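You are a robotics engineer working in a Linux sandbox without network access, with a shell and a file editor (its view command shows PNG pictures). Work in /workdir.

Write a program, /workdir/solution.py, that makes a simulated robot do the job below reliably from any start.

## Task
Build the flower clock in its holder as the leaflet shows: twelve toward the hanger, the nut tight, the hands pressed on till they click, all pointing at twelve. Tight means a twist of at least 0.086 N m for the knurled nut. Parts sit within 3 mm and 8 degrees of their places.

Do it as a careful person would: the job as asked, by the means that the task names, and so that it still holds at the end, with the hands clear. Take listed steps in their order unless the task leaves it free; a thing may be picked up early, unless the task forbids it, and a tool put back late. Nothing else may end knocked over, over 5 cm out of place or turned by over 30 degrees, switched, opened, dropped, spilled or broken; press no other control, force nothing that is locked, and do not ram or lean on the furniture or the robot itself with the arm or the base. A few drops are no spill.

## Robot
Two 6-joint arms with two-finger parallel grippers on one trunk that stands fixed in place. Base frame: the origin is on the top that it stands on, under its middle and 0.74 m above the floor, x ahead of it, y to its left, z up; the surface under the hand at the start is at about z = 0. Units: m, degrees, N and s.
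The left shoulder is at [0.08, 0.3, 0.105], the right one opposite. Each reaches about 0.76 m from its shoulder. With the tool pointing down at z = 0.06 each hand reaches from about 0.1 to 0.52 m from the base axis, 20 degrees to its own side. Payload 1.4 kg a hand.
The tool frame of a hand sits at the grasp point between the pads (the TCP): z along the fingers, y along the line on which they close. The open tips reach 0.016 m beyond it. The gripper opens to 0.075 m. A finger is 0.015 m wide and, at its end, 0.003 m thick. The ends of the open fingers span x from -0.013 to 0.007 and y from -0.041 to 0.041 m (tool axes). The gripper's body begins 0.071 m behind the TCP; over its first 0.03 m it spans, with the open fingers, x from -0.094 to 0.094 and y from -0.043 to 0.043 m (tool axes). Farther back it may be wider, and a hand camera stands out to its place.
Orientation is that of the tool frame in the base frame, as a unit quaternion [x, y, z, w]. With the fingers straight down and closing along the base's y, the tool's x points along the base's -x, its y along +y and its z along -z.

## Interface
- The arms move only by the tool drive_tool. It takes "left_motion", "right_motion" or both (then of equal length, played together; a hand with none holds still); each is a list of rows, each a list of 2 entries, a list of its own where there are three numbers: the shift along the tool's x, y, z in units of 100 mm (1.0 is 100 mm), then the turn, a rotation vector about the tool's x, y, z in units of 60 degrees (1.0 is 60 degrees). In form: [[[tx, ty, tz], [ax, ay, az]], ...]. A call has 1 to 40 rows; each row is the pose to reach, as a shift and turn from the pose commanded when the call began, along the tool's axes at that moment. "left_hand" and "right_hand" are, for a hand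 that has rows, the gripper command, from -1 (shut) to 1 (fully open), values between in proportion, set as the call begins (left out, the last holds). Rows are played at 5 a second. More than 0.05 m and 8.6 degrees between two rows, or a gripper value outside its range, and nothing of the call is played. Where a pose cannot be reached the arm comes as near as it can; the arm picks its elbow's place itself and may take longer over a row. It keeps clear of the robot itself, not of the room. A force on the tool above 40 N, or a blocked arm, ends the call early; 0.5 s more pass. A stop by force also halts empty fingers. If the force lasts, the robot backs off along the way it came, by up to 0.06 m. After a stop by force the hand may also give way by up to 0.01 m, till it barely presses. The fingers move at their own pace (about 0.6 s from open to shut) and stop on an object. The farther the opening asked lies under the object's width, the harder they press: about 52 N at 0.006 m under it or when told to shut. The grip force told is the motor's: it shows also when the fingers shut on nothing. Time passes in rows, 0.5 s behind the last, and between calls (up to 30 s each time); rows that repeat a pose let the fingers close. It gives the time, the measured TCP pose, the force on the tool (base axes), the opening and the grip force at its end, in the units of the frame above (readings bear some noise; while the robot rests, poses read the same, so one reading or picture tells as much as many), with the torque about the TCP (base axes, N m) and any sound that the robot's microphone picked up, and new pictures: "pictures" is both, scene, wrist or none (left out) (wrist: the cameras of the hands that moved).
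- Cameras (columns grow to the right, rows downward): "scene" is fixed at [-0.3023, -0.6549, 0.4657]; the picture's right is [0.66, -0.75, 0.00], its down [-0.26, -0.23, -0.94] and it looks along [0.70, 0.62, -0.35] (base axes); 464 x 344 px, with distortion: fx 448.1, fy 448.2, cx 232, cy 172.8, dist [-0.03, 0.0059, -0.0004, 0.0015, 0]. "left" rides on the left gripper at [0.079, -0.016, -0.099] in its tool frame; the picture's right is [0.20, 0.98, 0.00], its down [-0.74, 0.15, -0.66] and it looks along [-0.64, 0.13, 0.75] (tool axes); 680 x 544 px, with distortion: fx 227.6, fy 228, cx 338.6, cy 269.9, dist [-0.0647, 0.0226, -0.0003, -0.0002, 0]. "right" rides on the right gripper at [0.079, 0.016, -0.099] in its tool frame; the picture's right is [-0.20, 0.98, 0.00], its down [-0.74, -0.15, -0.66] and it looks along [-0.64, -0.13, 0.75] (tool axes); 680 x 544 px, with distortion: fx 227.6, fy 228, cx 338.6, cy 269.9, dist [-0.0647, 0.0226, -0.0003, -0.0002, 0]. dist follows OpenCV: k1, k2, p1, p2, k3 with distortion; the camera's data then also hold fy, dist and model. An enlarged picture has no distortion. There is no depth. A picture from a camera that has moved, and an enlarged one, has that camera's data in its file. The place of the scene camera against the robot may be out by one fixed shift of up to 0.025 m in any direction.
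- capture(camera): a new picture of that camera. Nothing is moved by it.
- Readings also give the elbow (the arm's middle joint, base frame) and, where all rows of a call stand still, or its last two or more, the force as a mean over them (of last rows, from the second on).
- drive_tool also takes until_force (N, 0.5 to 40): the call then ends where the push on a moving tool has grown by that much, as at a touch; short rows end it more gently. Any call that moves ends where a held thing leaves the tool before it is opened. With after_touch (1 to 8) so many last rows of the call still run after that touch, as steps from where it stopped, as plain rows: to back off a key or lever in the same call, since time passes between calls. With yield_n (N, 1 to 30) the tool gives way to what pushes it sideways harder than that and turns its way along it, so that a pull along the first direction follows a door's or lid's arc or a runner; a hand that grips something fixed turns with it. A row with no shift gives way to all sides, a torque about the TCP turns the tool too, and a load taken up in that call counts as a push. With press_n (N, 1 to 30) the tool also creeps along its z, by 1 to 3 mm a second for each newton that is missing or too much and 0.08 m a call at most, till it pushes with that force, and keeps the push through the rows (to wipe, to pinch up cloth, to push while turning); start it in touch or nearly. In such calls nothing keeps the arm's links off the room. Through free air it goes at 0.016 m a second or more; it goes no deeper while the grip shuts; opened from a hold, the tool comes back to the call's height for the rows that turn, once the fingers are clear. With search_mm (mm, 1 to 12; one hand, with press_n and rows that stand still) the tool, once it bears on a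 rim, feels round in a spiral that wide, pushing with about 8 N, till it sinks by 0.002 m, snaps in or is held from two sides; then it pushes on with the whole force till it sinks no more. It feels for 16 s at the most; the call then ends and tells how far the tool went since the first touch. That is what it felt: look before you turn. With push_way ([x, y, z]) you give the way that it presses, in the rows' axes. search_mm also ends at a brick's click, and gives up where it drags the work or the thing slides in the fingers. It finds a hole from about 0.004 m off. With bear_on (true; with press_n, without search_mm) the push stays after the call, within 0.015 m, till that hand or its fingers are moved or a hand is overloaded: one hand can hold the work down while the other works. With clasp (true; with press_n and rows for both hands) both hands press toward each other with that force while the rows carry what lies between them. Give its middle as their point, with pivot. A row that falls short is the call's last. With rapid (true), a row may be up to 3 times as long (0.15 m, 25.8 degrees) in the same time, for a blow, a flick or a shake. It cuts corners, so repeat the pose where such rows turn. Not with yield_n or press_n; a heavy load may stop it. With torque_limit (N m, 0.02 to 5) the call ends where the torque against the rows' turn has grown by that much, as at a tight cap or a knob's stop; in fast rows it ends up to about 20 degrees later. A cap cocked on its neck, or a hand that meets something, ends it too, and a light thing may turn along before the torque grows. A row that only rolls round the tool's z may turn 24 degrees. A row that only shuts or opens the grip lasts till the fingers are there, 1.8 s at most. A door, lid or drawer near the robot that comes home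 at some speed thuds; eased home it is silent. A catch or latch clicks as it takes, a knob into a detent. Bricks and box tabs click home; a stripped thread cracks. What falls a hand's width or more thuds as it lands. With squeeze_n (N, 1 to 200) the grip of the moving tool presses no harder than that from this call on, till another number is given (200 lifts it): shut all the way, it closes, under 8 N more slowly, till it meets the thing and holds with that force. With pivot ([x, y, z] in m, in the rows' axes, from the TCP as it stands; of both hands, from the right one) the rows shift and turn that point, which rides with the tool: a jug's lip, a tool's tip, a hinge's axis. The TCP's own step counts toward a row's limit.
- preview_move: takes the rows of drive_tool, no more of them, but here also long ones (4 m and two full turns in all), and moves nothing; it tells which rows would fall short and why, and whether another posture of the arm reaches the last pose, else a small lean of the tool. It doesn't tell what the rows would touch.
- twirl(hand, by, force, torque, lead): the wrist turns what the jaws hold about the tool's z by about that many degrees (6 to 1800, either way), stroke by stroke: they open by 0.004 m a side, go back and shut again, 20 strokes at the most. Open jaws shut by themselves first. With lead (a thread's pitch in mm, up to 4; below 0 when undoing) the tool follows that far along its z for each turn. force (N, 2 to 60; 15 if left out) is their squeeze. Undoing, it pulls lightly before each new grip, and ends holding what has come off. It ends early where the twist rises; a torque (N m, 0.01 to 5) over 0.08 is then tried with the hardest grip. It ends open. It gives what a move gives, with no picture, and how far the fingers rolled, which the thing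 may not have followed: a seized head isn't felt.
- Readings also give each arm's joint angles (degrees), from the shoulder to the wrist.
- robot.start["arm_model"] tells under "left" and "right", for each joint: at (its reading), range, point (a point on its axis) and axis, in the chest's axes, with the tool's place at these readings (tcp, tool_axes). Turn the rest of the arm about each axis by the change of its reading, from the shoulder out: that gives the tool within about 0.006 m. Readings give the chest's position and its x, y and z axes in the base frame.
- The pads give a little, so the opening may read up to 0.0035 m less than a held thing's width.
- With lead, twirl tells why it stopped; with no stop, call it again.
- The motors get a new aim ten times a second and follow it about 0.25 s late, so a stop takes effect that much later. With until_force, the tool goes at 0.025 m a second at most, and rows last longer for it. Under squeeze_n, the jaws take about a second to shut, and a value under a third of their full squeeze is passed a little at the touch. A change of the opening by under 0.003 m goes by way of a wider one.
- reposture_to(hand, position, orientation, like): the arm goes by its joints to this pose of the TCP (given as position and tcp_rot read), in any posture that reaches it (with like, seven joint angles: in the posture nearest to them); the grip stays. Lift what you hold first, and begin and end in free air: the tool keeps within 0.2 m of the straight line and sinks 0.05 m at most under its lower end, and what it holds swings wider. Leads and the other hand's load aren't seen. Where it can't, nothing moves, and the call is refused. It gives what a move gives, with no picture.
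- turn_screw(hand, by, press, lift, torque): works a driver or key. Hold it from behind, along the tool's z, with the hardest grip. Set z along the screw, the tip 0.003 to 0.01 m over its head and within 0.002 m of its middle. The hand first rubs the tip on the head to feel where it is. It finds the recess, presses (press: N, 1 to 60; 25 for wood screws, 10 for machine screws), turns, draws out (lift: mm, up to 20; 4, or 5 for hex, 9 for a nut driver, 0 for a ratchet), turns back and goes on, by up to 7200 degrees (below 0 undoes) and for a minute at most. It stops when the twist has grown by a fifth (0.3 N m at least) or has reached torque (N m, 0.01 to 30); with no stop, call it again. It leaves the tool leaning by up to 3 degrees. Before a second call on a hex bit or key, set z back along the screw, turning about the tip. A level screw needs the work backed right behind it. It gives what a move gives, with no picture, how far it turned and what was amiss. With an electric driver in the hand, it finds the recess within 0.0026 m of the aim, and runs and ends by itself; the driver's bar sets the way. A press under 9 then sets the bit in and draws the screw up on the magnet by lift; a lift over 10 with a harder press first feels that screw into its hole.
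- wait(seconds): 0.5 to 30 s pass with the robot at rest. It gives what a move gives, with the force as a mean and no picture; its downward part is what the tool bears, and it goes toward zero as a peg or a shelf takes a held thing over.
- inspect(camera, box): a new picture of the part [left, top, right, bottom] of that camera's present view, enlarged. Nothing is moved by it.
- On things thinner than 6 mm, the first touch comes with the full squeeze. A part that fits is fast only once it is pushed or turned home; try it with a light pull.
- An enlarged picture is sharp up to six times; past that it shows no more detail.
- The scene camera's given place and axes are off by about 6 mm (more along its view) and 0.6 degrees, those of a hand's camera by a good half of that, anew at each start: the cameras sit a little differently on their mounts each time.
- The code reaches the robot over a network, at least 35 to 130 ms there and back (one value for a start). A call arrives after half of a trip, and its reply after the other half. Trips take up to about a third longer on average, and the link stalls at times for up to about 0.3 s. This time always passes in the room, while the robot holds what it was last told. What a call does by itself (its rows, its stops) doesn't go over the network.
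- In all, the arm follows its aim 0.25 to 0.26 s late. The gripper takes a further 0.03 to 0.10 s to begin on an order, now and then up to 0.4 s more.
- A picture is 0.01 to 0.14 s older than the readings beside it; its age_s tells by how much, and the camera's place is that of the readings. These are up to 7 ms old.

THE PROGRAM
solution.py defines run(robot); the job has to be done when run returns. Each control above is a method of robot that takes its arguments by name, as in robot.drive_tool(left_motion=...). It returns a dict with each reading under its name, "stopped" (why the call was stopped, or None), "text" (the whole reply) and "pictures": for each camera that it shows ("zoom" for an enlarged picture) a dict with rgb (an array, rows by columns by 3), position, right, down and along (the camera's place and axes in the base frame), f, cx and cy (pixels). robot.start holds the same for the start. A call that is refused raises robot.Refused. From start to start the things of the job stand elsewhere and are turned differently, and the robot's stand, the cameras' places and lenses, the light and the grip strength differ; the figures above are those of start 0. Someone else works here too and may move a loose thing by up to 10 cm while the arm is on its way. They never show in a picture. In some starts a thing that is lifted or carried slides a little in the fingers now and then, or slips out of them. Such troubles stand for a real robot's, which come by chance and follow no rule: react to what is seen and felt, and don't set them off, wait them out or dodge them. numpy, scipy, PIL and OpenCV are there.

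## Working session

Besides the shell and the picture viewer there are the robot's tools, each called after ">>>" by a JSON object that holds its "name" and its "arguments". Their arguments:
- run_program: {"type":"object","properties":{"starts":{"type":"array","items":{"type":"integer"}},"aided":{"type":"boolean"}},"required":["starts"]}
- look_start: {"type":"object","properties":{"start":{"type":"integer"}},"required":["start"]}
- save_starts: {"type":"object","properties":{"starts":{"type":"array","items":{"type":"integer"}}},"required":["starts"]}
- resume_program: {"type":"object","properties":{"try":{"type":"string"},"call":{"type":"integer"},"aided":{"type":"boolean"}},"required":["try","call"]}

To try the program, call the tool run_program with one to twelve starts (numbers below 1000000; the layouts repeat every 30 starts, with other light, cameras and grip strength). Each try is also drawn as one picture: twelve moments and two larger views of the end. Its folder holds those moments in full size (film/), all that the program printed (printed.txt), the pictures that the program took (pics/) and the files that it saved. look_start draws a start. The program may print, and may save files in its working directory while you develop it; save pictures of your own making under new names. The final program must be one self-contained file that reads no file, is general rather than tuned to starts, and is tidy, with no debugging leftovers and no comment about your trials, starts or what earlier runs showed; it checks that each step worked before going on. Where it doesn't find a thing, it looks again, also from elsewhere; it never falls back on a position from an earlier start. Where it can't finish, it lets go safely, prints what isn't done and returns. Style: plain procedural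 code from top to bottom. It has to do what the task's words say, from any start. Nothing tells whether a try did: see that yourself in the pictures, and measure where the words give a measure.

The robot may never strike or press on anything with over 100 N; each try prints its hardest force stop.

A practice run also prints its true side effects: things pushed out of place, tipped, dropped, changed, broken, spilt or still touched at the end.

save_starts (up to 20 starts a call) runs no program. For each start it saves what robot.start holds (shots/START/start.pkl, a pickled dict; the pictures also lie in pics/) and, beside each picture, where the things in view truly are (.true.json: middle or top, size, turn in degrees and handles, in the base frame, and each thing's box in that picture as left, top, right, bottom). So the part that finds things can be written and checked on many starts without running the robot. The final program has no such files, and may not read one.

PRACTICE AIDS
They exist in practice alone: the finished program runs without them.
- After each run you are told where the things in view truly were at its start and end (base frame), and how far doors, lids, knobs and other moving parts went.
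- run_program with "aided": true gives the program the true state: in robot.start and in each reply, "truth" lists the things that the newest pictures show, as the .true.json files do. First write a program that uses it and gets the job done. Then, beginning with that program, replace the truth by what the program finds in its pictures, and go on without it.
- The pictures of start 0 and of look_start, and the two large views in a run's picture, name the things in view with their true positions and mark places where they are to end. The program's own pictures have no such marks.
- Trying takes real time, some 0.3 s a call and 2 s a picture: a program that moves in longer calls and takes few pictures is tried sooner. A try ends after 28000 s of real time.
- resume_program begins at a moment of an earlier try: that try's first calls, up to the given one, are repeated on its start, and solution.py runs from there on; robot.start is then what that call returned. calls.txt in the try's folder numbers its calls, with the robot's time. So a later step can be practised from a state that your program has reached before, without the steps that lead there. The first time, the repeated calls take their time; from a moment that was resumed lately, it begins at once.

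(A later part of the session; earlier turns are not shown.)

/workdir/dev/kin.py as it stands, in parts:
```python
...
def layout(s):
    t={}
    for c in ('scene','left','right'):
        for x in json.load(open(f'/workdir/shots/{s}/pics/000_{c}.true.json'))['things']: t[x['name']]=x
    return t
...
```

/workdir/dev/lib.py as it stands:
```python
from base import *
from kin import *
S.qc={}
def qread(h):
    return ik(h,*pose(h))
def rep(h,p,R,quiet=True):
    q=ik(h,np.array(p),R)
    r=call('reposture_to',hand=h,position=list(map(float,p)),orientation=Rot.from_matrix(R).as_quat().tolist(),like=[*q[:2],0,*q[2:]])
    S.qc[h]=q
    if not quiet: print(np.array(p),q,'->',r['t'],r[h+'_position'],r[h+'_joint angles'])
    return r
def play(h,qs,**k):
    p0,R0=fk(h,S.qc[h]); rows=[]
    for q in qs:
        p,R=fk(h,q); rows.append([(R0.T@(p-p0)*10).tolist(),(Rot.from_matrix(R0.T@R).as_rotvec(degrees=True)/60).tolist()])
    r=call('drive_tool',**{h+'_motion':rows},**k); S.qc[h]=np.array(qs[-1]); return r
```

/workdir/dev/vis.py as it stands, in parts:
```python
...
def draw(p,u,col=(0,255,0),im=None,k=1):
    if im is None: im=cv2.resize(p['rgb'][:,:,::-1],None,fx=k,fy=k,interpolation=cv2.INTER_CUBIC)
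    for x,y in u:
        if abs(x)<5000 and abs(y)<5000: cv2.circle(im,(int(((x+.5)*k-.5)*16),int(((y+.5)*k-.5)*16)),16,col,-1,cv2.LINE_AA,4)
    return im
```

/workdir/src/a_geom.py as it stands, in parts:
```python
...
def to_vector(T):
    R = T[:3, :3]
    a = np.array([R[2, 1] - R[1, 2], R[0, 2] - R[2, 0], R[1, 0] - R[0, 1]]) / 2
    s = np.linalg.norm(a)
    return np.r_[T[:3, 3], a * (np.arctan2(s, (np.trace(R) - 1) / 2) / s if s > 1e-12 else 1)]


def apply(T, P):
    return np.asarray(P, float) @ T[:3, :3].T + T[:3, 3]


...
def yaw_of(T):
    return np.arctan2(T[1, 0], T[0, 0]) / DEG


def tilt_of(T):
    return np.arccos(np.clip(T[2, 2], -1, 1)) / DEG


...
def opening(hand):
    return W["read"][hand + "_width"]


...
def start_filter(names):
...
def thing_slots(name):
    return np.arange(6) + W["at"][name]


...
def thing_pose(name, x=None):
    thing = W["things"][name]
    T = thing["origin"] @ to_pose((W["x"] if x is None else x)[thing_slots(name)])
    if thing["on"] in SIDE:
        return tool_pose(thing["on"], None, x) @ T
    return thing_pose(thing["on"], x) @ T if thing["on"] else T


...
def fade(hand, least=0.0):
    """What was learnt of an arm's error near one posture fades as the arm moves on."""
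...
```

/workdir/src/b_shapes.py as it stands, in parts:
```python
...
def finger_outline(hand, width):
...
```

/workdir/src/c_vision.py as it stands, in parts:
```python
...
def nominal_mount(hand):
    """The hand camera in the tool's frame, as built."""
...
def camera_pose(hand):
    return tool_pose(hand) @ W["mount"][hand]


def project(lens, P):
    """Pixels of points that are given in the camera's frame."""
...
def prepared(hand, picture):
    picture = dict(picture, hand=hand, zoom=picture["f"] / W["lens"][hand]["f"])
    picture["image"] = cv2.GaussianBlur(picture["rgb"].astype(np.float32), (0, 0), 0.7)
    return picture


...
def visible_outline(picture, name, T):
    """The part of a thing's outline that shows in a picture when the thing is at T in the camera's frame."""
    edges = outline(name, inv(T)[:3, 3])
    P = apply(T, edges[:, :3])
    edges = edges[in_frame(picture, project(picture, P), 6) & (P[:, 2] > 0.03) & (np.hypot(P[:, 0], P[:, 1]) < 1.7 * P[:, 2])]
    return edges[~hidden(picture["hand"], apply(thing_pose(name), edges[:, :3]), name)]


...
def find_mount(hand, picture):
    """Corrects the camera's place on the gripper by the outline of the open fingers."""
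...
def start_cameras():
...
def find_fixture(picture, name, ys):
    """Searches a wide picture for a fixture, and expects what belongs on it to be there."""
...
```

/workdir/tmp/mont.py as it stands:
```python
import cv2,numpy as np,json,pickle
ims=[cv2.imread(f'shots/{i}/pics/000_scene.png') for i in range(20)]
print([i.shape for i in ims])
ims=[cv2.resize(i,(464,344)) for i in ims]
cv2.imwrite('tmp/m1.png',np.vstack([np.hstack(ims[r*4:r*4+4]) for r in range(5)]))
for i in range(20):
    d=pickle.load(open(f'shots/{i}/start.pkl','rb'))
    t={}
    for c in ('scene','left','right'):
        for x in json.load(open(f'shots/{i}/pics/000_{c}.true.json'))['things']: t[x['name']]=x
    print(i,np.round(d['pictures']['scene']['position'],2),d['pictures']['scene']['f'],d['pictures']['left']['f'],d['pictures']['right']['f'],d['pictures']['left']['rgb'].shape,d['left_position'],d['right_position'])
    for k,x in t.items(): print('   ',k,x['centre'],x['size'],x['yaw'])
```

```bash
cd /workdir; cat src/d_motion.py; cat dev/mont.py; cat dev/rect.py; head -c 3000 tmp/all.txt
```

```text
# ---------------------------------------------------------------- moving the arms

SHOULDER, FINE_JOINTS = 1, (1, 3, 4)
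SMALLEST_STEP = np.array([0.1, 0.2, 0.2, 0.12, 0.1, 0.15])  # what a sticking joint can be moved by


def start_arms():
    W["command"] = {hand: read_joints(hand) for hand in SIDE}
    W["drag"] = {hand: np.array([0.4, 1.0, 0.55, 0.7, 0.7, 0.85]) for hand in SIDE}
    W["astray"] = {hand: True for hand in SIDE}


def grip_command(width):
    return float(np.clip(2 * width / FULL_OPENING - 1, -1, 1))


def play(hand, path, width=None, **options):
    """Commands joint angles row by row; gives why the robot stopped early, or None."""
    for first in range(0, len(path), 40):
        piece = path[first:first + 40]
        back = inv(forward(hand, W["command"][hand]))
        steps = [to_vector(back @ forward(hand, q)) for q in piece]
        options[hand + "_motion"] = [[(v[:3] * 10).tolist(), (v[3:] / DEG / 60).tolist()] for v in steps]
        if width is not None:
            options[hand + "_hand"] = grip_command(width)
        reply = call("drive_tool", **options)
        W["command"][hand] = np.array(piece[-1], float)
        if reply["stopped"] or "out of reach" in reply["text"]:
            W["astray"][hand] = True
        if reply["stopped"]:
            W["command"][hand] = read_joints(hand)
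            return reply["stopped"]
    return None


def in_rows(hand, corners, step=0.03, turn=7.0):
    """Rows along straight lines in joint space, from the present command through the corners."""
    rows, q = [], W["command"][hand]
    for corner in corners:
        corner = np.clip(corner, LOW + 0.3, HIGH - 0.3)
        poses = [forward(hand, q + (corner - q) * t) for t in np.linspace(0, 1, 7)]
        hops = np.array([to_vector(inv(a) @ b) for a, b in zip(poses, poses[1:])])
        n = 6 * max(np.linalg.norm(hops[:, :3], axis=1).max() / step, np.linalg.norm(hops[:, 3:], axis=1).max() / DEG / turn)
        n = int(np.ceil(max(n, np.abs(corner - q).max() / 10, 1)))
        rows += [q + (corner - q) * (k + 1) / n for k in range(n)]
        q = corner
    return rows


def stand(hand, rows=1, **options):
    return play(hand, [W["command"][hand]] * rows, **options)


def set_opening(hand, width, squeeze=200):
    stand(hand, 4 if squeeze == 200 else 7, width=width, squeeze_n=squeeze)


def regain(hand):
    """Makes the robot's commanded pose and this program's agree again.  For free air only."""
    q = np.clip(read_joints(hand), LOW + 1.5, HIGH - 1.5)
    T = forward(hand, q)
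    try:
        call("reposture_to", hand=hand, position=T[:3, 3].tolist(),
             orientation=Rotation.from_matrix(T[:3, :3]).as_quat().tolist(), like=np.insert(q, 2, 0).tolist())
    except W["robot"].Refused:
        return
    W["command"][hand], W["astray"][hand] = q, False


def glide(hand, corners, step=0.01, **options):
    """Moves through joint readings, each joint's command running ahead by as much as its friction holds it back."""
    q, drag = read_joints(hand), W["drag"][hand]
    path = []
    for corner in corners:
        way = corner - q
        lead = np.where(np.abs(way) > SMALLEST_STEP, np.sign(way) * drag, 0)
        path += [q + lead] * (not path) + [corner + lead]
        q = corner
    start = in_rows(hand, path[:1])
    before, W["command"][hand] = W["command"][hand], start[-1]
    rows = start + in_rows(hand, path[1:], step, min(7.0, 400 * step))
    W["command"][hand] = before
    stopped = play(hand, rows + rows[-1:], **options)
    lag = (W["command"][hand] - read_joints(hand)) * np.sign(way)
    if not stopped:
        drag += 0.25 * np.where(np.abs(way) > 1, np.clip(lag, 0.2, 1.6) - drag, 0)
    return stopped


def needed_joints(hand, T):
    q = joints_for(hand, T)
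    if joint_room(q) < -3:
        raise Unfinished(f"the {hand} arm can't reach where it has to go")
    return np.clip(q, LOW + 1, HIGH - 1)


def move(hand, T, step=0.008, **options):
    """A straight move of the tool to a true pose."""
    here = tool_pose(hand)
    way = to_vector(inv(here) @ T)
    n = int(max(np.linalg.norm(way[:3]) / 0.025, np.linalg.norm(way[3:]) / DEG / 12)) + 1
    corners = [joints_for(hand, here @ to_pose(way * (k + 1) / n)) for k in range(n - 1)]
    return glide(hand, [q for q in corners if joint_room(q) > 0] + [needed_joints(hand, T)], step, **options)


def point_jacobian(hand, q, point):
    """How a point on the tool shifts, and the tool turns, for one degree of each joint."""
    T = forward(hand, q)
    columns = []
    for e in np.eye(6):
        moved = forward(hand, q + 0.01 * e)
        columns.append(np.r_[apply(moved, point) - apply(T, point), to_vector(moved @ inv(T))[3:]] / 0.01)
    return np.stack(columns, 1)


def trim(hand, point, goal, across=0.3 * MM, up=1.0 * MM, tries=14, joints=FINE_JOINTS):
    """Brings a point of the tool to a goal with a few joints, while friction holds the others still.

    The shoulder sticks hardest, so its smallest steps are made with short pulses.
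    """
    joints, drag = list(joints), W["drag"][hand]
    pulse = 1.8 * drag[SHOULDER]
    for attempt in range(tries + 1):
        q = read_joints(hand)
        miss = goal - apply(tool_pose(hand, q), point)
        level, centred = abs(miss[2]) < up, np.hypot(miss[0], miss[1]) < across
        if level and centred or attempt == tries:
            return level and centred
        J = point_jacobian(hand, q, point)[:3]
        used = [j for j in joints if j != SHOULDER or not level]
        rows = slice(0, 2 if level else 3)
        way = np.zeros(6)
        way[used] = np.linalg.lstsq(J[rows][:, used], miss[rows], rcond=None)[0]
        way = np.clip(way, -3, 3)
        moving = np.abs(way) * np.linalg.norm(J, axis=0) > 0.5 * across
        ahead = (W["command"][hand] - q) * np.sign(way)
        lead = np.maximum(0.75 * drag + 0.9 * np.abs(way), np.minimum(ahead, 2 * drag) + 0.6 * np.abs(way) + 0.02)
        command = q + np.where(moving, np.sign(way) * lead, 0)
        if moving[SHOULDER] and abs(way[SHOULDER]) < 0.6:
            command[SHOULDER] = q[SHOULDER]
            kick = command + np.eye(6)[SHOULDER] * np.sign(way[SHOULDER]) * (pulse + 1.2 * abs(way[SHOULDER]))
            play(hand, np.clip([kick, command], LOW + 0.3, HIGH - 0.3))
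            gone = (read_joints(hand) - q)[SHOULDER] / way[SHOULDER]
            pulse = np.clip(pulse + (0.17 if gone < 0.3 else -0.2 if gone > 1.5 else 0), 1, 3.2)
        else:
            play(hand, in_rows(hand, [command]))


def ease(hand):
    """Takes the strain off the joints without moving them."""
    play(hand, in_rows(hand, [read_joints(hand)]))

import sys,cv2,numpy as np
def mont(files,cols,out='/workdir/tmp/m.png',size=None):
    ims=[cv2.imread(f) if isinstance(f,str) else f for f in files]
    if size is None: size=(ims[0].shape[1],ims[0].shape[0])
    ims=[cv2.resize(i,size,interpolation=cv2.INTER_AREA) for i in ims]
    for i,f in zip(ims,files):
        if isinstance(f,str): cv2.putText(i,'/'.join(f.split('/')[-2:])[-34:-4],(3,14),0,0.45,(0,255,0),1)
    while len(ims)%cols: ims.append(np.zeros_like(ims[0]))
    cv2.imwrite(out,np.vstack([np.hstack(ims[i:i+cols]) for i in range(0,len(ims),cols)]))
if __name__=='__main__':
    a=sys.argv[1].split(':'); cols=int(a[0]); size=None
    if len(a)>1: size=(int(a[1]),int(int(a[1])*0.8))
    mont(sys.argv[2:],cols,size=size)
from vis import *
def rect(p,Tco,o,ex,ey,w,h,res,grid=1):
    """view of the plane o+a*ex+b*ey (mm), a in w range, b in h range"""
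    a,b=np.meshgrid(np.arange(w[0],w[1],res),np.arange(h[1],h[0],-res))
    P=(np.array(o)+a[...,None]*np.array(ex)+b[...,None]*np.array(ey))/1000
    u=proj(p,tf(Tco,P)).astype(np.float32); im=cv2.remap(p['rgb'],u[...,0],u[...,1],cv2.INTER_CUBIC)[:,:,::-1].copy()
    if grid:
        for v in np.arange(np.ceil(h[0]/grid)*grid,h[1],grid):
            y=int(round((h[1]-v)/res)); big=round(v/grid)%5==0; cv2.line(im,(0,y),(14 if big else 6,y),(0,255,0),1)
            if big: cv2.putText(im,f'{v:g}',(16,y+4),0,.4,(0,255,0),1)
        for v in np.arange(np.ceil(w[0]/grid)*grid,w[1],grid):
            x=int(round((v-w[0])/res)); big=round(v/grid)%5==0; H=im.shape[0]; cv2.line(im,(x,H),(x,H-(14 if big else 6)),(0,255,0),1)
            if big: cv2.putText(im,f'{v:g}',(x-8,H-17),0,.4,(0,255,0),1)
    return im
[(344, 464, 3), (344, 464, 3), (344, 464, 3), (344, 464, 3), (344, 464, 3), (344, 464, 3), (344, 464, 3), (344, 464, 3), (344, 464, 3), (344, 464, 3), (344, 464, 3), (344, 464, 3), (344, 464, 3), (344, 464, 3), (344, 464, 3), (344, 464, 3), (344, 464, 3), (344, 464, 3), (344, 464, 3), (344, 464, 3)]
0 [-0.3  -0.65  0.47] 448.1 227.6 227.6 (544, 680, 3) [0.3976, 0.2941, 0.1087] [0.3991, -0.2948, 0.1213]
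    steel hanger [0.291, 0.374, 0.021] [0.03, 0.066, 0.001] -76.0
    rubber gasket [0.399, 0.4, 0.021] [0.024, 0.023, 0.002] -76.0
    dial spacer [0.381, -0.286, 0.012] [0.04, 0.038, 0.008] -74.0
    flowered dial [0.326, 0.254, 0.064] [0.12, 0.12, 0.001] -76.0
    brass washer [0.304, -0.25, 0.021] [0.019, 0.018, 0.002] -82.0
    knurled nut [0.244, -0.258, 0.024] [0.019, 0.018, 0.008] -82.0
    hour hand [0.28, -0.309, 0.023] [0.012, 0.039, 0.005] -82.0
    minute hand [0.295, -0.368, 0.023] [0.012, 0.053, 0.005] -82.0
    second hand [0.305, -0.427, 0.023] [0.012, 0.056, 0.006] -82.0
    dial board [0.348, 0.311, 0.034] [0.24, 0.22, 0.067] -76.0
    hands board [0.315, -0.335, 0.012] [0.24, 0.22, 0.024] -82.0
    clock movement [0.355, -0.01, 0.067] [0.056, 0.056, 0.054] -90.0
    clock leaflet [0.604, -0.068, 0.133] [0.42, 0.193, 0.265] -87.0
    clock holder [0.355, -0.01, 0.024] [0.13, 0.13, 0.048] -90.0
    cork block [0.615, 0.61, 0.018] [0.11, 0.06, 0.035] -102.0
    cd spindle [0.625, -0.63, 0.043] [0.132, 0.132, 0.085] 90.0
1 [-0.    0.52  0.86] 321.7 227.6 227.6 (544, 680, 3) [0.398, 0.2939, 0.1168] [0.3984, -0.2949, 0.1221]
    steel hanger [0.316, 0.408, 0.021] [0.03, 0.066, 0.001] -117.0
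    rubber gasket [0.415, 0.358, 0.021] [0.024, 0.023, 0.002] -117.0
    dial spacer [0.47, -0.253, 0.012] [0.04, 0.038, 0.008] -29.0
    flowered dial [0.265, 0.293, 0.064] [0.12, 0.12, 0.001] -117.0
    brass washer [0.399, -0.175, 0.021] [0.019, 0.018, 0.002] -90.0
    knurled nut [0.339, -0.175, 0.024] [0.019, 0.018, 0.008] -90.0
    hour hand [0.368, -0.23, 0.023] [0.012, 0.039, 0.005] -90.0
    minute hand [0.376, -0.29, 0.023] [0.012, 0.053, 0.005] -90.0
    second hand [0.377, -0.35, 0.023] [0.012, 0.056, 0.006] -90.0
    hands board [0.4, -0.26, 0.012] [0.24, 0.22, 0.024] -90.0
    dial board [0.319, 0.322, 0.034] [0.24, 0.22, 0.067] -117.0
    clock movement [0.355, -0.01, 0.067] [0.056, 0.056, 0.054] -90.0
    clock holder [0.355, -0.01, 0.024] [0.13, 0.13, 0.048] -90.0
    clock leaflet [0.634, -0.022, 0.133] [0.42, 0.193, 0.265] -90.0
    cork block [0.615, 0.61, 0.018] [0.11, 0.06, 0.035] -102.0
    cd spindle [0.625, -0.63, 0.043] [0.132, 0.132, 0.085] 90.0
2 [-0.56 -0.86  0.42] 448.1 227.6 227.6 (544, 680, 3) [0.3973, 0.2939, 0.1136] [0.3982, -0.2946, 0.1215]
    steel hanger [0.329, 0.452, 0.021] [0.03, 0.066, 0.001] -120.0
    rubber gasket [0.425, 0.396, 0.021] [0.024, 0.023, 0.002] -120.0
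    dial spacer [0.228, 0.003, 0.004] [0.04, 0.038, 0.008] -65.0
    flowered dial [0.271, 0.341, 0.064] [0.12, 0.12, 0.001] -120.0
    brass 
```

View /workdir/start0/pics/000_scene.png

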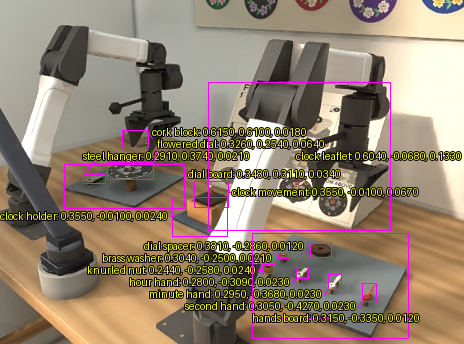

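```bash
cd /workdir; ls runs runs/007_start0 runs/007_start0/pics | head -100; cat dev/base.py; cat dev/kin.py | head -80; cat shots/0/*.true.json | head -60; ls shots/0
```

```text
runs:
002_start1
003_start8
004_start0
005_start0
006_start0
007_start0
007_start10
007_start2
007_start3
008_start0
008_start2
008_start3
008_start4

runs/007_start0:
calls.txt
data.pkl
film
film.png
pics
printed.txt
solution.py

runs/007_start0/pics:
000_left.json
000_left.png
000_right.json
000_right.png
000_scene.json
000_scene.png
003_right.json
003_right.png
006_right.json
006_right.png
010_right.json
010_right.png
011_zoom.json
011_zoom.png
014_right.json
014_right.png
015_zoom.json
015_zoom.png
019_right.json
019_right.png
020_zoom.json
020_zoom.png
023_right.json
023_right.png
024_zoom.json
024_zoom.png
027_right.json
027_right.png
029_zoom.json
029_zoom.png
032_right.json
032_right.png
033_zoom.json
033_zoom.png
036_right.json
036_right.png
037_zoom.json
037_zoom.png
041_right.json
041_right.png
042_zoom.json
042_zoom.png
045_right.json
045_right.png
046_zoom.json
046_zoom.png
050_right.json
050_right.png
052_zoom.json
052_zoom.png
054_zoom.json
054_zoom.png
057_zoom.json
057_zoom.png
059_zoom.json
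059_zoom.png
064_left.json
064_left.png
067_left.json
067_left.png
070_left.json
070_left.png
071_zoom.json
071_zoom.png
075_left.json
075_left.png
076_zoom.json
076_zoom.png
079_left.json
079_left.png
080_zoom.json
080_zoom.png
084_left.json
084_left.png
085_zoom.json
import numpy as np, cv2, pickle
from scipy.spatial.transform import Rotation as Rot
np.set_printoptions(precision=4,suppress=True,linewidth=200)
DOWN=np.array([[-1.,0,0],[0,1,0],[0,0,-1]])
def down(yaw): return Rot.from_euler('z',yaw,degrees=True).as_matrix()@DOWN
class S: pass
def init(robot):
    S.robot=robot; S.r=robot.start; S.n=0
def pose(h): return np.array(S.r[h+'_position']), Rot.from_quat(S.r[h+'_tcp_rot']).as_matrix()
def call(name,**k):
    r=getattr(S.robot,name)(**k); S.n+=1
    if 'left_position' in r: S.r=r
    return r
def rows(dp,drot,step=0.03,ang=7,hold=0):
    n=int(max(1,np.ceil(np.linalg.norm(dp)/step),np.ceil(np.degrees(np.linalg.norm(drot))/ang)))
    out=[[(dp*(i+1)/n*10).tolist(),(np.degrees(drot)*(i+1)/n/60).tolist()] for i in range(n)]
    return out+[out[-1]]*hold
def goto(h,p,R,step=0.03,hold=1,**k):
    p0,R0=pose(h)
    dp=R0.T@(np.array(p)-p0); dr=Rot.from_matrix(R0.T@R).as_rotvec()
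    return call('drive_tool',**{h+'_motion':rows(dp,dr,step,hold=hold)},**k)
def shift(h,d,step=0.03,hold=0,**k):
    p0,R0=pose(h)
    return call('drive_tool',**{h+'_motion':rows(R0.T@np.array(d,float),np.zeros(3),step,hold=hold)},**k)
def grip(h,w,n=4,**k):
    return call('drive_tool',**{h+'_motion':[[[0,0,0],[0,0,0]]]*n,h+'_hand':float(np.clip(w/0.075*2-1,-1,1))},**k)
def truth(name):
    return [t for t in S.truth if t['name']==name][0]
def save(n,p):
    cv2.imwrite(n+'.png', p['rgb'][:,:,::-1])
def snap(h,n):
    p=call('capture',camera=h)['pictures'][h]; save(n,p); return p
def project(p,X):
    d=np.array(X)-p['position']; x=d@p['right']/(d@p['along']); y=d@p['down']/(d@p['along'])
    k=p.get('dist',[0]*5); r2=x*x+y*y; s=1+k[0]*r2+k[1]*r2*r2
    return np.array([p['cx']+p['f']*x*s,p['cy']+p['f']*y*s])
def zoom(h,c,w,n):
    r=call('inspect',camera=h,box=[int(c[0]-w/2),int(c[1]-w*.4),int(c[0]+w/2),int(c[1]+w*.4)]); p=r['pictures']['zoom']; save(n,p); return p
import numpy as np, json
from scipy.spatial.transform import Rotation as Rot
np.set_printoptions(precision=4,suppress=True,linewidth=200)
SIDE={'left':1,'right':-1}
LO=np.array([-148,-88,2,-88,2,-118.]); HI=np.array([173,118,175,88,178,118.])
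def rx(a): c,s=np.cos(np.radians(a)),np.sin(np.radians(a)); return np.array([[1,0,0],[0,c,-s],[0,s,c]])
def ry(a): c,s=np.cos(np.radians(a)),np.sin(np.radians(a)); return np.array([[c,0,s],[0,1,0],[-s,0,c]])
def rz(a): c,s=np.cos(np.radians(a)),np.sin(np.radians(a)); return np.array([[c,-s,0],[s,c,0],[0,0,1]])
DOWN=ry(180)
def fk(h,q,full=False):
    s=SIDE[h]
    R=rz(-s*q[0]); p=np.array([0.06,0.3*s,0.105])+R@[0.02,0,0]; pts=[p]
    R=R@ry(q[1]); p=p+R@[0,0,0.264]; pts.append(p)
    R=R@ry(q[2]-90); p=p+R@[0.245,0,0.06]; pts.append(p)
    R=R@ry(q[3]); p=p+R@[0.074,0,0]; pts.append(p)
    R=R@rz(s*(q[4]-90))@rx(-s*q[5])@ry(90)
    p=p+R@[0.044,0,0.1663]
    return (p,R,pts) if full else (p,R)
def ik(h,p,R):
    s=SIDE[h]
    w=p-R@[0.044,0,0.1663]-[0.06,0.3*s,0.105]
    az=np.degrees(np.arctan2(w[1],w[0])); r=np.hypot(w[0],w[1])-0.02
    M=rz(-az)@R@ry(-90)      # = ry(pitch) rz(b) rx(c)
    b=np.degrees(np.arcsin(np.clip(M[1,0],-1,1))); pitch=np.degrees(np.arctan2(-M[2,0],M[0,0])); c=np.degrees(np.arctan2(-M[1,2],M[1,1]))
    u=r-0.074*np.cos(np.radians(pitch)); v=w[2]+0.074*np.sin(np.radians(pitch))
    L1,L2=0.264,np.hypot(0.245,0.06); d=np.hypot(u,v)
    k=(d*d-L1*L1-L2*L2)/(2*L1*L2)
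    if abs(k)>1: return None
    e=np.arccos(k); q2=np.degrees(np.arctan2(u,v)-np.arctan2(L2*np.sin(e),L1+L2*np.cos(e)))
    q3=np.degrees(e)+np.degrees(np.arctan2(0.06,0.245))
    return np.array([-s*az,q2,q3,pitch-q2-q3+90,90+s*b,-s*c])
def margin(h,p,R):
    q=ik(h,p,R)
    if q is None: return -99
    return min((q-LO).min(),(HI-q).min(),q[2]-30)
def layout(s):
    t={}
    for c in ('scene','left','right'):
        for x in json.load(open(f'/workdir/shots/{s}/pics/000_{c}.true.json'))['things']: t[x['name']]=x
    return t
if __name__=='__main__':
    print(fk('right',[34.9,26.7,65.7,85.3,89.6,34.4])[0],Rot.from_matrix(fk('right',[34.9,26.7,65.7,85.3,89.6,34.4])[1]).as_quat())
    print(fk('left',[0.54,25.15,77.57,77.96,89.26,0.82]))
    for h in SIDE:
        q=np.array([20,30,70,40,50,33.]); print(ik(h,*fk(h,q)))
    PL={'hang':('dial board',-.058,.075),'gask':('dial board',.07,.075),'wash':('hands board',0,.085),'nut':('hands board',-.06,.085),'hour':('hands board',-.045,.03),'min':('hands board',-.045,-.03),'sec':('hands board',-.045,-.09)}
    for s in range(20):
        t=layout(s); H=np.array(t['clock holder']['centre']); out=[]
        for n,(b,x,y) in PL.items():
            by=t[b]['yaw']+90; P=np.array(t[b]['centre'])+rz(by)@[x,y,0]; P[2]=0.023
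            res=[]
            for h in SIDE:
                best=None
                for tilt in sorted(range(-40,61,5),key=abs):
                    def ok(X,yaw,zs): 
                        R=rz(yaw)@ry(-tilt)@DOWN
                        return all(margin(h,np.array([X[0],X[1],z])-R@[0,0,0.012],R)>3 for z in zs)
                    if n in('gask','wash','nut'):
                        f=any(ok(P,y,(0.023,0.05)) for y in range(-180,180,10)) and any(ok(H,y,(0.07,0.104)) for y in range(-180,180,10))
                    else:
                        rel=[0,180] if n=='hang' else [a+d for a in(0,180) for d in range(-40,41,10)]
                        f=any(ok(P,by+y,(0.023,0.05)) and ok(H,y,(0.07,0.104)) for y in rel)
                    if f: best=tilt; break
                res.append(best)
            out.append(f"{n} {res[0]}/{res[1]}".replace('None','-'))
        print(s,H[:2],' '.join(f'{o:12s}' for o in out))
pics
start.pklcat: 'shots/0/*.true.json': No such file or directory
```

```bash
cd /workdir; rm -f dev/views.pkl
cat > dev/build.py <<'E'
"""python3 dev/build.py [devscript]  -> solution.py (with dev hooks + optional script), always dev/prog.py (plain)"""
import sys,glob
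src=''.join(open(f).read() for f in sorted(glob.glob('/workdir/src/*.py')))
open('/workdir/dev/prog.py','w').write(src)
if len(sys.argv)>1:
    if sys.argv[1]=='final': out=src
    else:
        out=src+'\n\n'+open('/workdir/dev/hooks.py').read()
        if sys.argv[1]!='dev': out+='\n\n'+open(sys.argv[1]).read()
    compile(out,'solution.py','exec')
    open('/workdir/solution.py','w').write(out)
print('built',len(src.splitlines()),'lines')
E
cat > dev/draw.py <<'E'
def overlay(picture, names, scale=1):
    im=cv2.resize(np.ascontiguousarray(picture['rgb'][:,:,::-1]),None,fx=scale,fy=scale,interpolation=cv2.INTER_CUBIC)
    h=picture['hand']
    for name in names:
        if name=='fingers':
            e=finger_outline(h,opening(h)); T=inv(W['mount'][h])
        else:
            if name not in W['things']: continue
            T=inv(camera_pose(h))@thing_pose(name); e=visible_outline(picture,name,T)
        if not len(e): continue
        for u in project(picture,apply(T,e[:,:3])):
            u=((u+.5)*scale-.5)
            if np.abs(u).max()<5000: cv2.circle(im,(int(u[0]*8),int(u[1]*8)),8,(0,255,0) if name not in('movement','fingers') else (255,0,255),-1,cv2.LINE_AA,3)
    return im
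E
python3 dev/build.py
cat > dev/off1.py <<'E'
import sys,pickle,time; sys.path.insert(0,'/workdir/dev')
exec(open('/workdir/dev/prog.py').read()); exec(open('/workdir/dev/draw.py').read())
from mont import mont
np.set_printoptions(precision=2,suppress=True,linewidth=200)
s=int(sys.argv[1])
d=pickle.load(open(f'/workdir/runs/007_start{s}/data.pkl','rb')); D=d['D']
truth={t['name']:t for t in d['truth']} if isinstance(d['truth'],list) else d['truth']
class R: pass
R.start=pickle.load(open(f'/workdir/shots/{s}/start.pkl','rb'))
W['robot']=R; W['read']=R.start
start_filter([*FIXTURES,*PARTS]); start_cameras()
ims=[]
for h in SIDE:
    p=prepared(h,R.start['pictures'][h]); t=time.time(); ok=find_mount(h,p)
    print(h,ok,to_vector(inv(nominal_mount(h))@W['mount'][h])*np.r_[[1000]*3,[57.3]*3],time.time()-t)
for i,x in enumerate(D):
    h=x['h']; W['read']=x['r']; fade(h,0.02); p=prepared(h,x['pic']); t=time.time(); out=[]
    if x['tag']=='fing': 
        ok=find_mount(h,p); print(i,'mount',ok,to_vector(inv(nominal_mount(h))@W['mount'][h])*np.r_[[1000]*3,[57.3]*3]); continue
    if x['tag']=='surv':
        own='dial board' if h=='left' else 'hands board'
        for n,ys in ((own,(0.15,0.6) if h=='left' else (-0.5,0.0)),('holder',(-0.15,0.25))):
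            if n not in W['things']:
                ok=find_fixture(p,n,ys); out.append(f'FIND {n} {ok} {W.get("last_match")}')
    for n in list(W['things']):
        if x['tag']=='surv' and n not in FIXTURES: continue
        if x['tag'] in('boardz','holdz') and n in ('dial board','hands board'): continue
        ok=see(p,n)
        if W['last_match'][0]>0: out.append(f"{n.split()[0][:6]}{'+' if ok else '-'} {W['last_match'][0]:.2f}/{W['last_match'][1]:.0f}")
    print(i,x['tag'],h,' '.join(out),f'{time.time()-t:.1f}s')
    cv2.imwrite(f'/workdir/tmp/o{i:02d}.png',overlay(p,list(W['things'])))
for n in W['things']:
    T=thing_pose(n); tn={'holder':'clock holder','movement':'clock movement'}.get(n,n)
    if tn in truth: print(n,T[:3,3]*1000,round(yaw_of(T),1),round(tilt_of(T),2),np.array(truth[tn]['centre'])*1000,truth[tn]['yaw']+90, 'local',W['x'][thing_slots(n)]*np.r_[[1000]*3,[57.3]*3])
E
python3 dev/off1.py 0
```

```text
built 943 lines
left True [ 1.51  0.37 -3.13 -0.17  0.16  0.24] 0.11817097663879395
right True [ 0.63 -1.97 -1.46 -0.2   0.06 -0.24] 0.10056662559509277
0 surv right FIND hands board True (np.float64(0.9338235294117647), np.float64(5.755929135019692)) FIND holder True (np.float64(0.7350427350427351), np.float64(3.3822552437596016)) hands+ 0.96/1 holder+ 0.77/0 moveme+ 0.84/0 1.2s
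1 surv right hands+ 0.98/14 holder+ 0.81/0 moveme+ 0.74/1 0.3s
2 board right hands+ 1.00/3 brass+ 0.73/0 knurle+ 0.80/0 hour+ 0.85/0 minute+ 0.94/0 second- 0.49/2 holder- 0.49/0 0.6s
3 boardz right brass+ 0.75/2 knurle+ 0.94/0 hour+ 0.87/0 minute+ 0.88/0 second+ 0.74/0 0.5s
4 board right hands+ 0.99/4 brass+ 0.79/0 knurle+ 0.71/1 hour+ 0.81/0 minute+ 0.90/0 second+ 0.58/0 0.6s
5 boardz right brass+ 0.77/2 knurle+ 0.75/1 hour+ 0.79/0 minute+ 0.72/0 0.5s
6 board right hands+ 1.00/3 brass+ 0.77/0 hour+ 0.85/1 minute+ 0.93/0 second- 0.38/0 0.6s
7 boardz right hour+ 0.87/0 minute+ 0.69/0 second+ 0.66/0 0.5s
8 board right hands+ 0.98/5 brass+ 0.89/0 knurle+ 0.68/0 hour+ 0.63/1 minute+ 0.59/0 second- 0.25/0 holder+ 0.56/1 moveme- 0.29/0 0.7s
9 boardz right brass+ 0.71/1 knurle+ 0.91/0 hour- 0.36/0 0.4s
10 hold right holder+ 0.89/1 moveme+ 0.79/1 0.4s
11 holdz right holder+ 1.00/1 moveme+ 0.98/0 0.3s
12 hold right holder+ 0.85/1 moveme+ 0.89/0 0.4s
13 holdz right moveme+ 1.00/0 0.3s
14 hold right hands+ 0.76/3 brass+ 0.50/1 knurle+ 0.52/0 hour+ 0.52/0 minute+ 0.56/1 second- 0.24/0 holder+ 0.84/5 moveme+ 0.74/0 0.6s
15 holdz right holder+ 0.73/7 moveme+ 0.86/1 0.2s
16 hold right hands+ 0.73/1 holder+ 0.78/4 moveme+ 0.88/0 0.4s
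17 holdz right holder+ 1.00/1 moveme+ 0.89/2 0.3s
18 hold right hands+ 0.79/4 brass+ 0.71/1 holder+ 0.79/1 moveme+ 0.88/0 0.6s
19 holdz right holder+ 1.00/1 moveme+ 0.98/1 0.5s
20 surv right hands+ 0.99/1 holder+ 0.74/0 moveme+ 0.81/0 0.3s
21 mount False [ 0.63 -1.97 -1.46 -0.2   0.06 -0.24]
22 mount False [ 0.63 -1.97 -1.46 -0.2   0.06 -0.24]
23 mount False [ 0.63 -1.97 -1.46 -0.2   0.06 -0.24]
24 mount False [ 0.63 -1.97 -1.46 -0.2   0.06 -0.24]
25 surv left FIND dial board True (np.float64(0.9375), np.float64(3.4349771024396647)) holder+ 0.71/3 moveme+ 0.86/3 dial+ 0.97/1 1.1s
26 surv left hands+ 0.91/6 holder+ 0.78/1 moveme+ 0.79/0 dial+ 0.77/1 0.3s
27 board left holder- 0.48/0 dial+ 0.96/6 steel+ 1.00/1 rubber+ 0.70/0 flower+ 0.94/2 0.5s
28 boardz left steel+ 0.94/2 flower+ 0.89/6 0.4s
29 board left dial+ 0.99/5 steel+ 0.98/1 rubber+ 0.71/0 flower+ 0.90/0 0.5s
30 boardz left steel+ 0.92/1 rubber+ 0.87/1 flower+ 0.94/5 0.5s
31 board left hands+ 0.66/2 holder+ 0.72/2 moveme+ 0.86/1 dial+ 0.95/5 steel+ 0.98/1 rubber+ 0.84/0 flower+ 0.94/3 0.8s
32 boardz left flower+ 0.82/4 0.6s
33 board left dial+ 0.99/6 steel+ 1.00/3 rubber+ 0.82/1 flower+ 0.91/4 0.7s
34 boardz left steel+ 0.95/2 rubber+ 0.91/1 flower+ 0.83/1 0.6s
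35 hold left hands+ 0.76/2 brass+ 0.71/0 knurle+ 0.62/0 hour+ 0.65/0 minute+ 0.61/2 second- 0.36/1 holder+ 0.95/5 moveme+ 0.84/0 0.6s
36 holdz left holder+ 1.00/1 moveme+ 0.98/3 0.6s
37 hold left hands+ 0.77/3 brass+ 0.68/0 knurle+ 0.68/0 hour+ 0.61/1 minute+ 0.72/1 second+ 0.62/1 holder+ 0.92/1 moveme+ 0.95/0 0.9s
38 holdz left moveme+ 1.00/4 0.3s
39 hold left hands+ 0.81/1 holder+ 0.85/1 moveme+ 0.88/0 dial+ 0.63/2 flower+ 0.62/1 0.5s
40 holdz left holder+ 0.62/2 moveme+ 1.00/0 0.3s
41 hold left hands+ 0.75/1 holder+ 0.92/2 moveme+ 0.74/0 dial+ 0.53/2 rubber- 0.42/1 flower+ 0.72/1 0.5s
42 holdz left holder+ 0.88/4 moveme+ 0.95/0 0.5s
43 surv left holder+ 0.74/1 moveme+ 0.92/0 dial+ 0.97/3 0.2s
44 mount False [ 1.51  0.37 -3.13 -0.17  0.16  0.24]
45 mount False [ 1.51  0.37 -3.13 -0.17  0.16  0.24]
46 mount False [ 1.51  0.37 -3.13 -0.17  0.16  0.24]
47 mount False [ 1.51  0.37 -3.13 -0.17  0.16  0.24]
hands board [ 304.95 -339.22   -0.04] 7.4 0.03 [ 315. -335.   12.] 8.0 local [-24.83   3.39  -0.04  -0.03  -0.     1.35]
brass washer [ 294.49 -254.51   19.94] 7.4 0.08 [ 304. -250.   21.] 8.0 local [ 0.47  0.35  0.02  0.05  0.08 -0.  ]
knurled nut [ 234.83 -262.22   19.93] 7.4 0.09 [ 244. -258.   24.] 8.0 local [ 0.31  0.33  0.01 -0.06  0.01  0.  ]
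hour hand [ 256.85 -315.01   19.98] 6.8 0.15 [ 280. -309.   23.] 8.0 local [ 0.39  0.16  0.03  0.03 -0.14 -0.54]
minute hand [ 264.63 -374.88   20.07] 8.2 0.31 [ 295. -368.   23.] 8.0 local [ 0.44 -0.22  0.1  -0.06 -0.29  0.86]
second hand [ 271.88 -433.82   20.03] 7.0 0.25 [ 305. -427.   23.] 8.0 local [ 0.09  0.4   0.04 -0.03 -0.24 -0.39]
holder [347.77 -13.29   0.05] -0.5 0.01 [355. -10.  24.] 0.0 local [-13.04   4.94   0.05  -0.01   0.     7.53]
movement [347.82 -13.28   0.18] -0.5 0.04 [355. -10.  67.] 0.0 local [ 0.04  0.02  0.13  0.01 -0.04 -0.  ]
dial board [344.47 310.24  -0.01] 13.3 0.01 [348. 311.  34.] 14.0 local [-17.79  -4.48  -0.01   0.01   0.01  -4.67]
steel hanger [269.38 370.22  20.08] 13.2 0.52 [291. 374.  21.] 14.0 local [-0.24  0.68  0.07  0.35 -0.38 -0.1 ]
rubber gasket [395.62 399.85  19.98] 13.3 0.09 [399. 400.  21.] 14.0 local [ 0.43  0.41 -0.01 -0.02  0.08  0.  ]
flowered dial [321.92 253.26  63.03] 13.3 0.15 [326. 254.  64.] 14.0 local [-0.08 -0.24  0.04  0.14  0.02 -0.01]
```

```bash
cd /workdir; rm -f tmp/m.png; python3 dev/mont.py 3:600 tmp/o03.png tmp/o05.png tmp/o07.png tmp/o13.png tmp/o30.png tmp/o38.png
```

```text
(no output)
```

View /workdir/tmp/m.png

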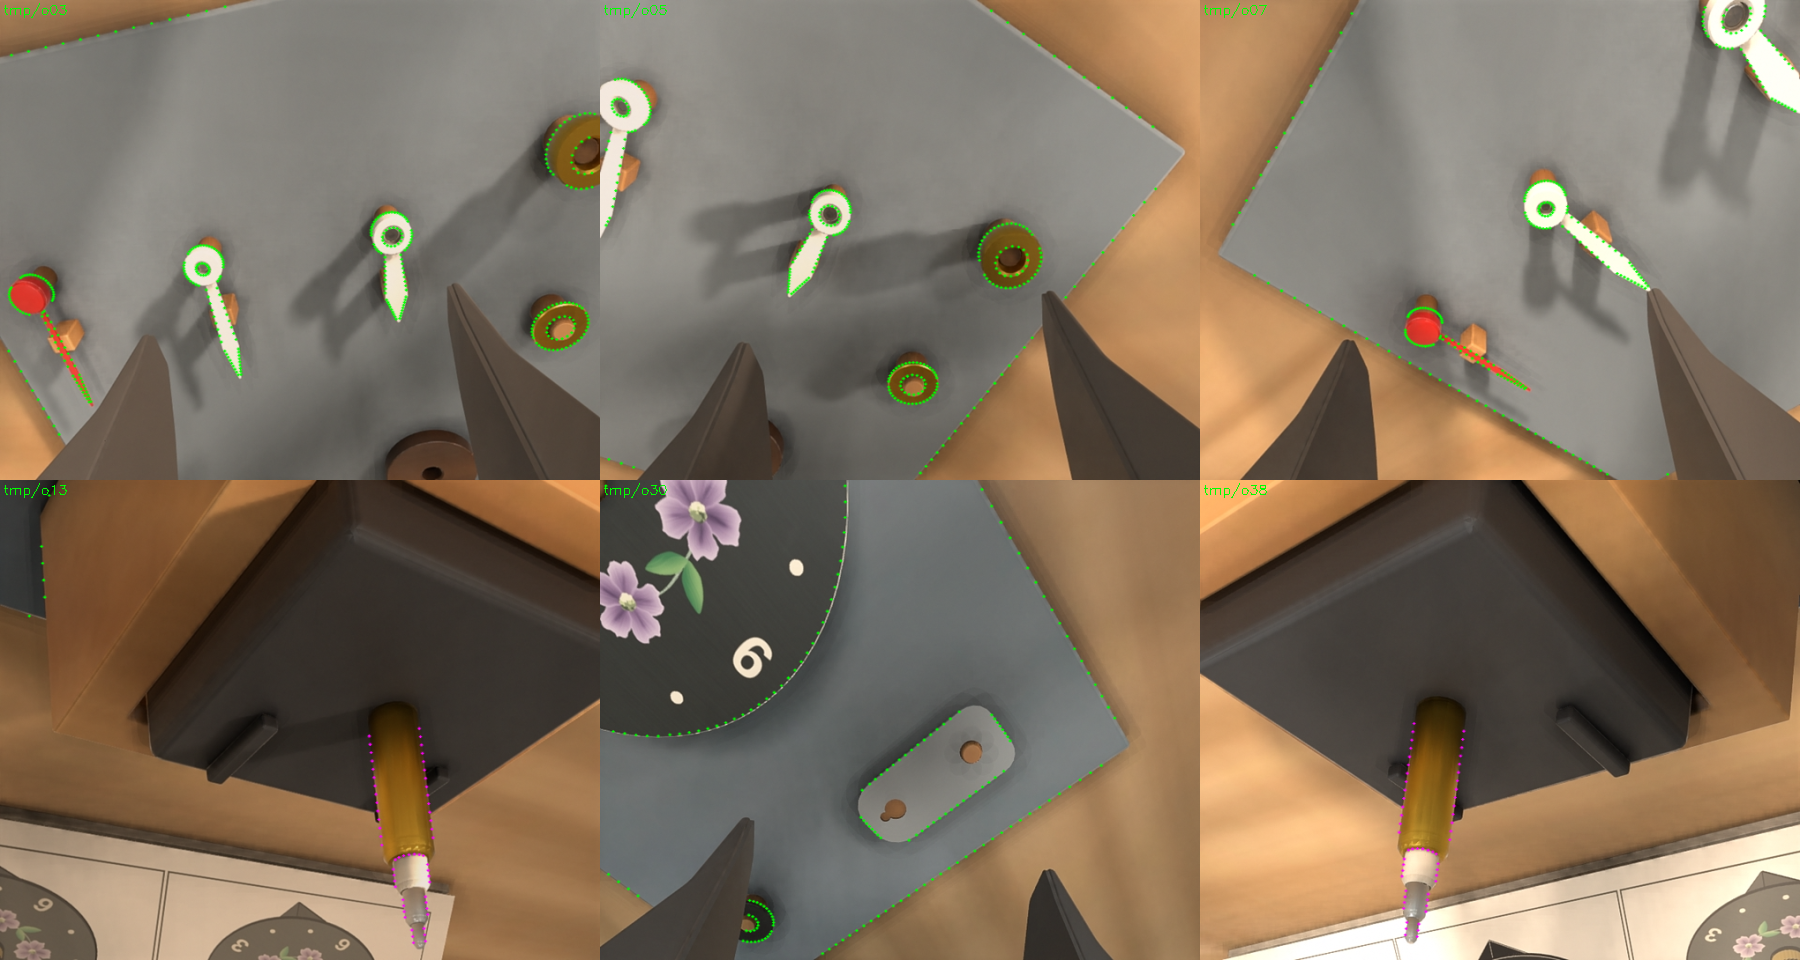

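```bash
cd /workdir; cat > tmp/t.py <<'E'
import sys; sys.path.insert(0,'/workdir/dev')
from kin import layout
import numpy as np
for s in range(20):
    t=layout(s); f=lambda n:(f"{t[n]['centre'][0]:.3f},{t[n]['centre'][1]:+.3f},{t[n]['yaw']+90:+3.0f}" if n in t else '-')
    others=[n for n in t if n not in('steel hanger','rubber gasket','dial spacer','flowered dial','brass washer','knurled nut','hour hand','minute hand','second hand','dial board','hands board','clock movement','clock leaflet','clock holder')]
    print(s,'H',f('clock holder')[:-4],'D',f('dial board'),'B',f('hands board'),'S',f('dial spacer')[:-4],t['dial spacer']['centre'][2],'L',f('clock leaflet'),[ (n[:5],t[n]['centre'][:2]) for n in others if np.hypot(*t[n]['centre'][:2])<0.8])
E
python3 tmp/t.py
```

```text
0 H 0.355,-0.010 D 0.348,+0.311,+14 B 0.315,-0.335, +8 S 0.381,-0.286 0.012 L 0.604,-0.068, +3 []
1 H 0.355,-0.010 D 0.319,+0.322,-27 B 0.400,-0.260, +0 S 0.470,-0.253 0.012 L 0.634,-0.022, +0 []
2 H 0.355,+0.040 D 0.327,+0.366,-30 B 0.338,-0.283,-21 S 0.228,+0.003 0.004 L 0.608,+0.001, -3 []
3 H 0.355,+0.090 D 0.352,+0.362,-37 B 0.365,-0.244,+23 S 0.462,-0.002, 0.004 L 0.632,+0.084, -1 [('disc ', [0.485, -0.225])]
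4 H 0.355,-0.010 D 0.377,+0.231, +7 B 0.342,-0.326,+12 S 0.324,-0.146, 0.004 L 0.629,+0.072, +0 []
5 H 0.355,+0.190 D 0.350,+0.500,-30 B 0.384,-0.064, +5 S 0.171,-0.044 0.004 L - [('cd sp', [0.625, -0.43])]
6 H 0.305,+0.040 D 0.328,+0.345,-12 B 0.295,-0.266,+11 S 0.375,-0.145, 0.012 L 0.562,-0.046, +5 []
7 H 0.355,-0.010 D 0.357,+0.314,+24 B 0.331,-0.328,-32 S 0.228,-0.092, 0.004 L 0.625,-0.010, +0 []
8 H 0.305,+0.040 D 0.304,+0.271, -8 B 0.308,-0.184, +4 S 0.304,-0.403, 0.004 L 0.567,+0.094, -6 []
9 H 0.355,+0.190 D 0.313,+0.518, +9 B 0.375,-0.127, +2 S 0.124,-0.038, 0.004 L 0.604,+0.249, -3 [('cd sp', [0.625, -0.43])]
10 H 0.305,+0.040 D 0.341,+0.276, -1 B 0.301,-0.285,-24 S 0.222,-0.068, 0.004 L 0.570,+0.051, +1 []
11 H 0.355,+0.090 D 0.321,+0.356,+21 B 0.330,-0.209, -1 S 0.157,+0.090 0.004 L 0.616,-0.002, +5 []
12 H 0.305,-0.010 D 0.285,+0.293, -8 B 0.326,-0.317, +6 S 0.192,-0.085, 0.004 L 0.569,+0.048, -6 []
13 H 0.305,+0.040 D 0.282,+0.313,-21 B 0.314,-0.217,-12 S 0.427,+0.112, 0.004 L 0.583,+0.032, +1 []
14 H 0.355,+0.090 D 0.349,+0.393,-26 B 0.370,-0.175,+17 S 0.272,-0.257, 0.01 L 0.634,+0.002, +1 []
15 H 0.305,-0.060 D 0.275,+0.244,-23 B 0.322,-0.391, -3 S 0.237,-0.308 0.012 L 0.581,-0.040, +0 [('cork ', [0.565, 0.56])]
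16 H 0.305,+0.090 D 0.303,+0.422,+35 B 0.306,-0.151, +0 S 0.274,-0.211, 0.012 L 0.565,+0.000, +2 [('cd sp', [0.575, -0.53])]
17 H 0.355,+0.090 D 0.377,+0.404, +8 B 0.338,-0.225, +8 S 0.343,-0.183 0.012 L 0.636,-0.024, -1 []
18 H 0.355,+0.090 D 0.359,+0.356, +9 B 0.377,-0.205, -5 S 0.134,-0.142 0.004 L 0.605,+0.189, +0 []
19 H 0.305,+0.040 D 0.286,+0.291,-26 B 0.343,-0.243, -3 S 0.171,-0.023 0.004 L 0.588,+0.116, +0 []
```

```bash
cd /workdir; rm -f tmp/m.png; python3 dev/mont.py 3:600 shots/{3,5,7,9,12,14}/pics/000_scene.png
```

```text
(no output)
```

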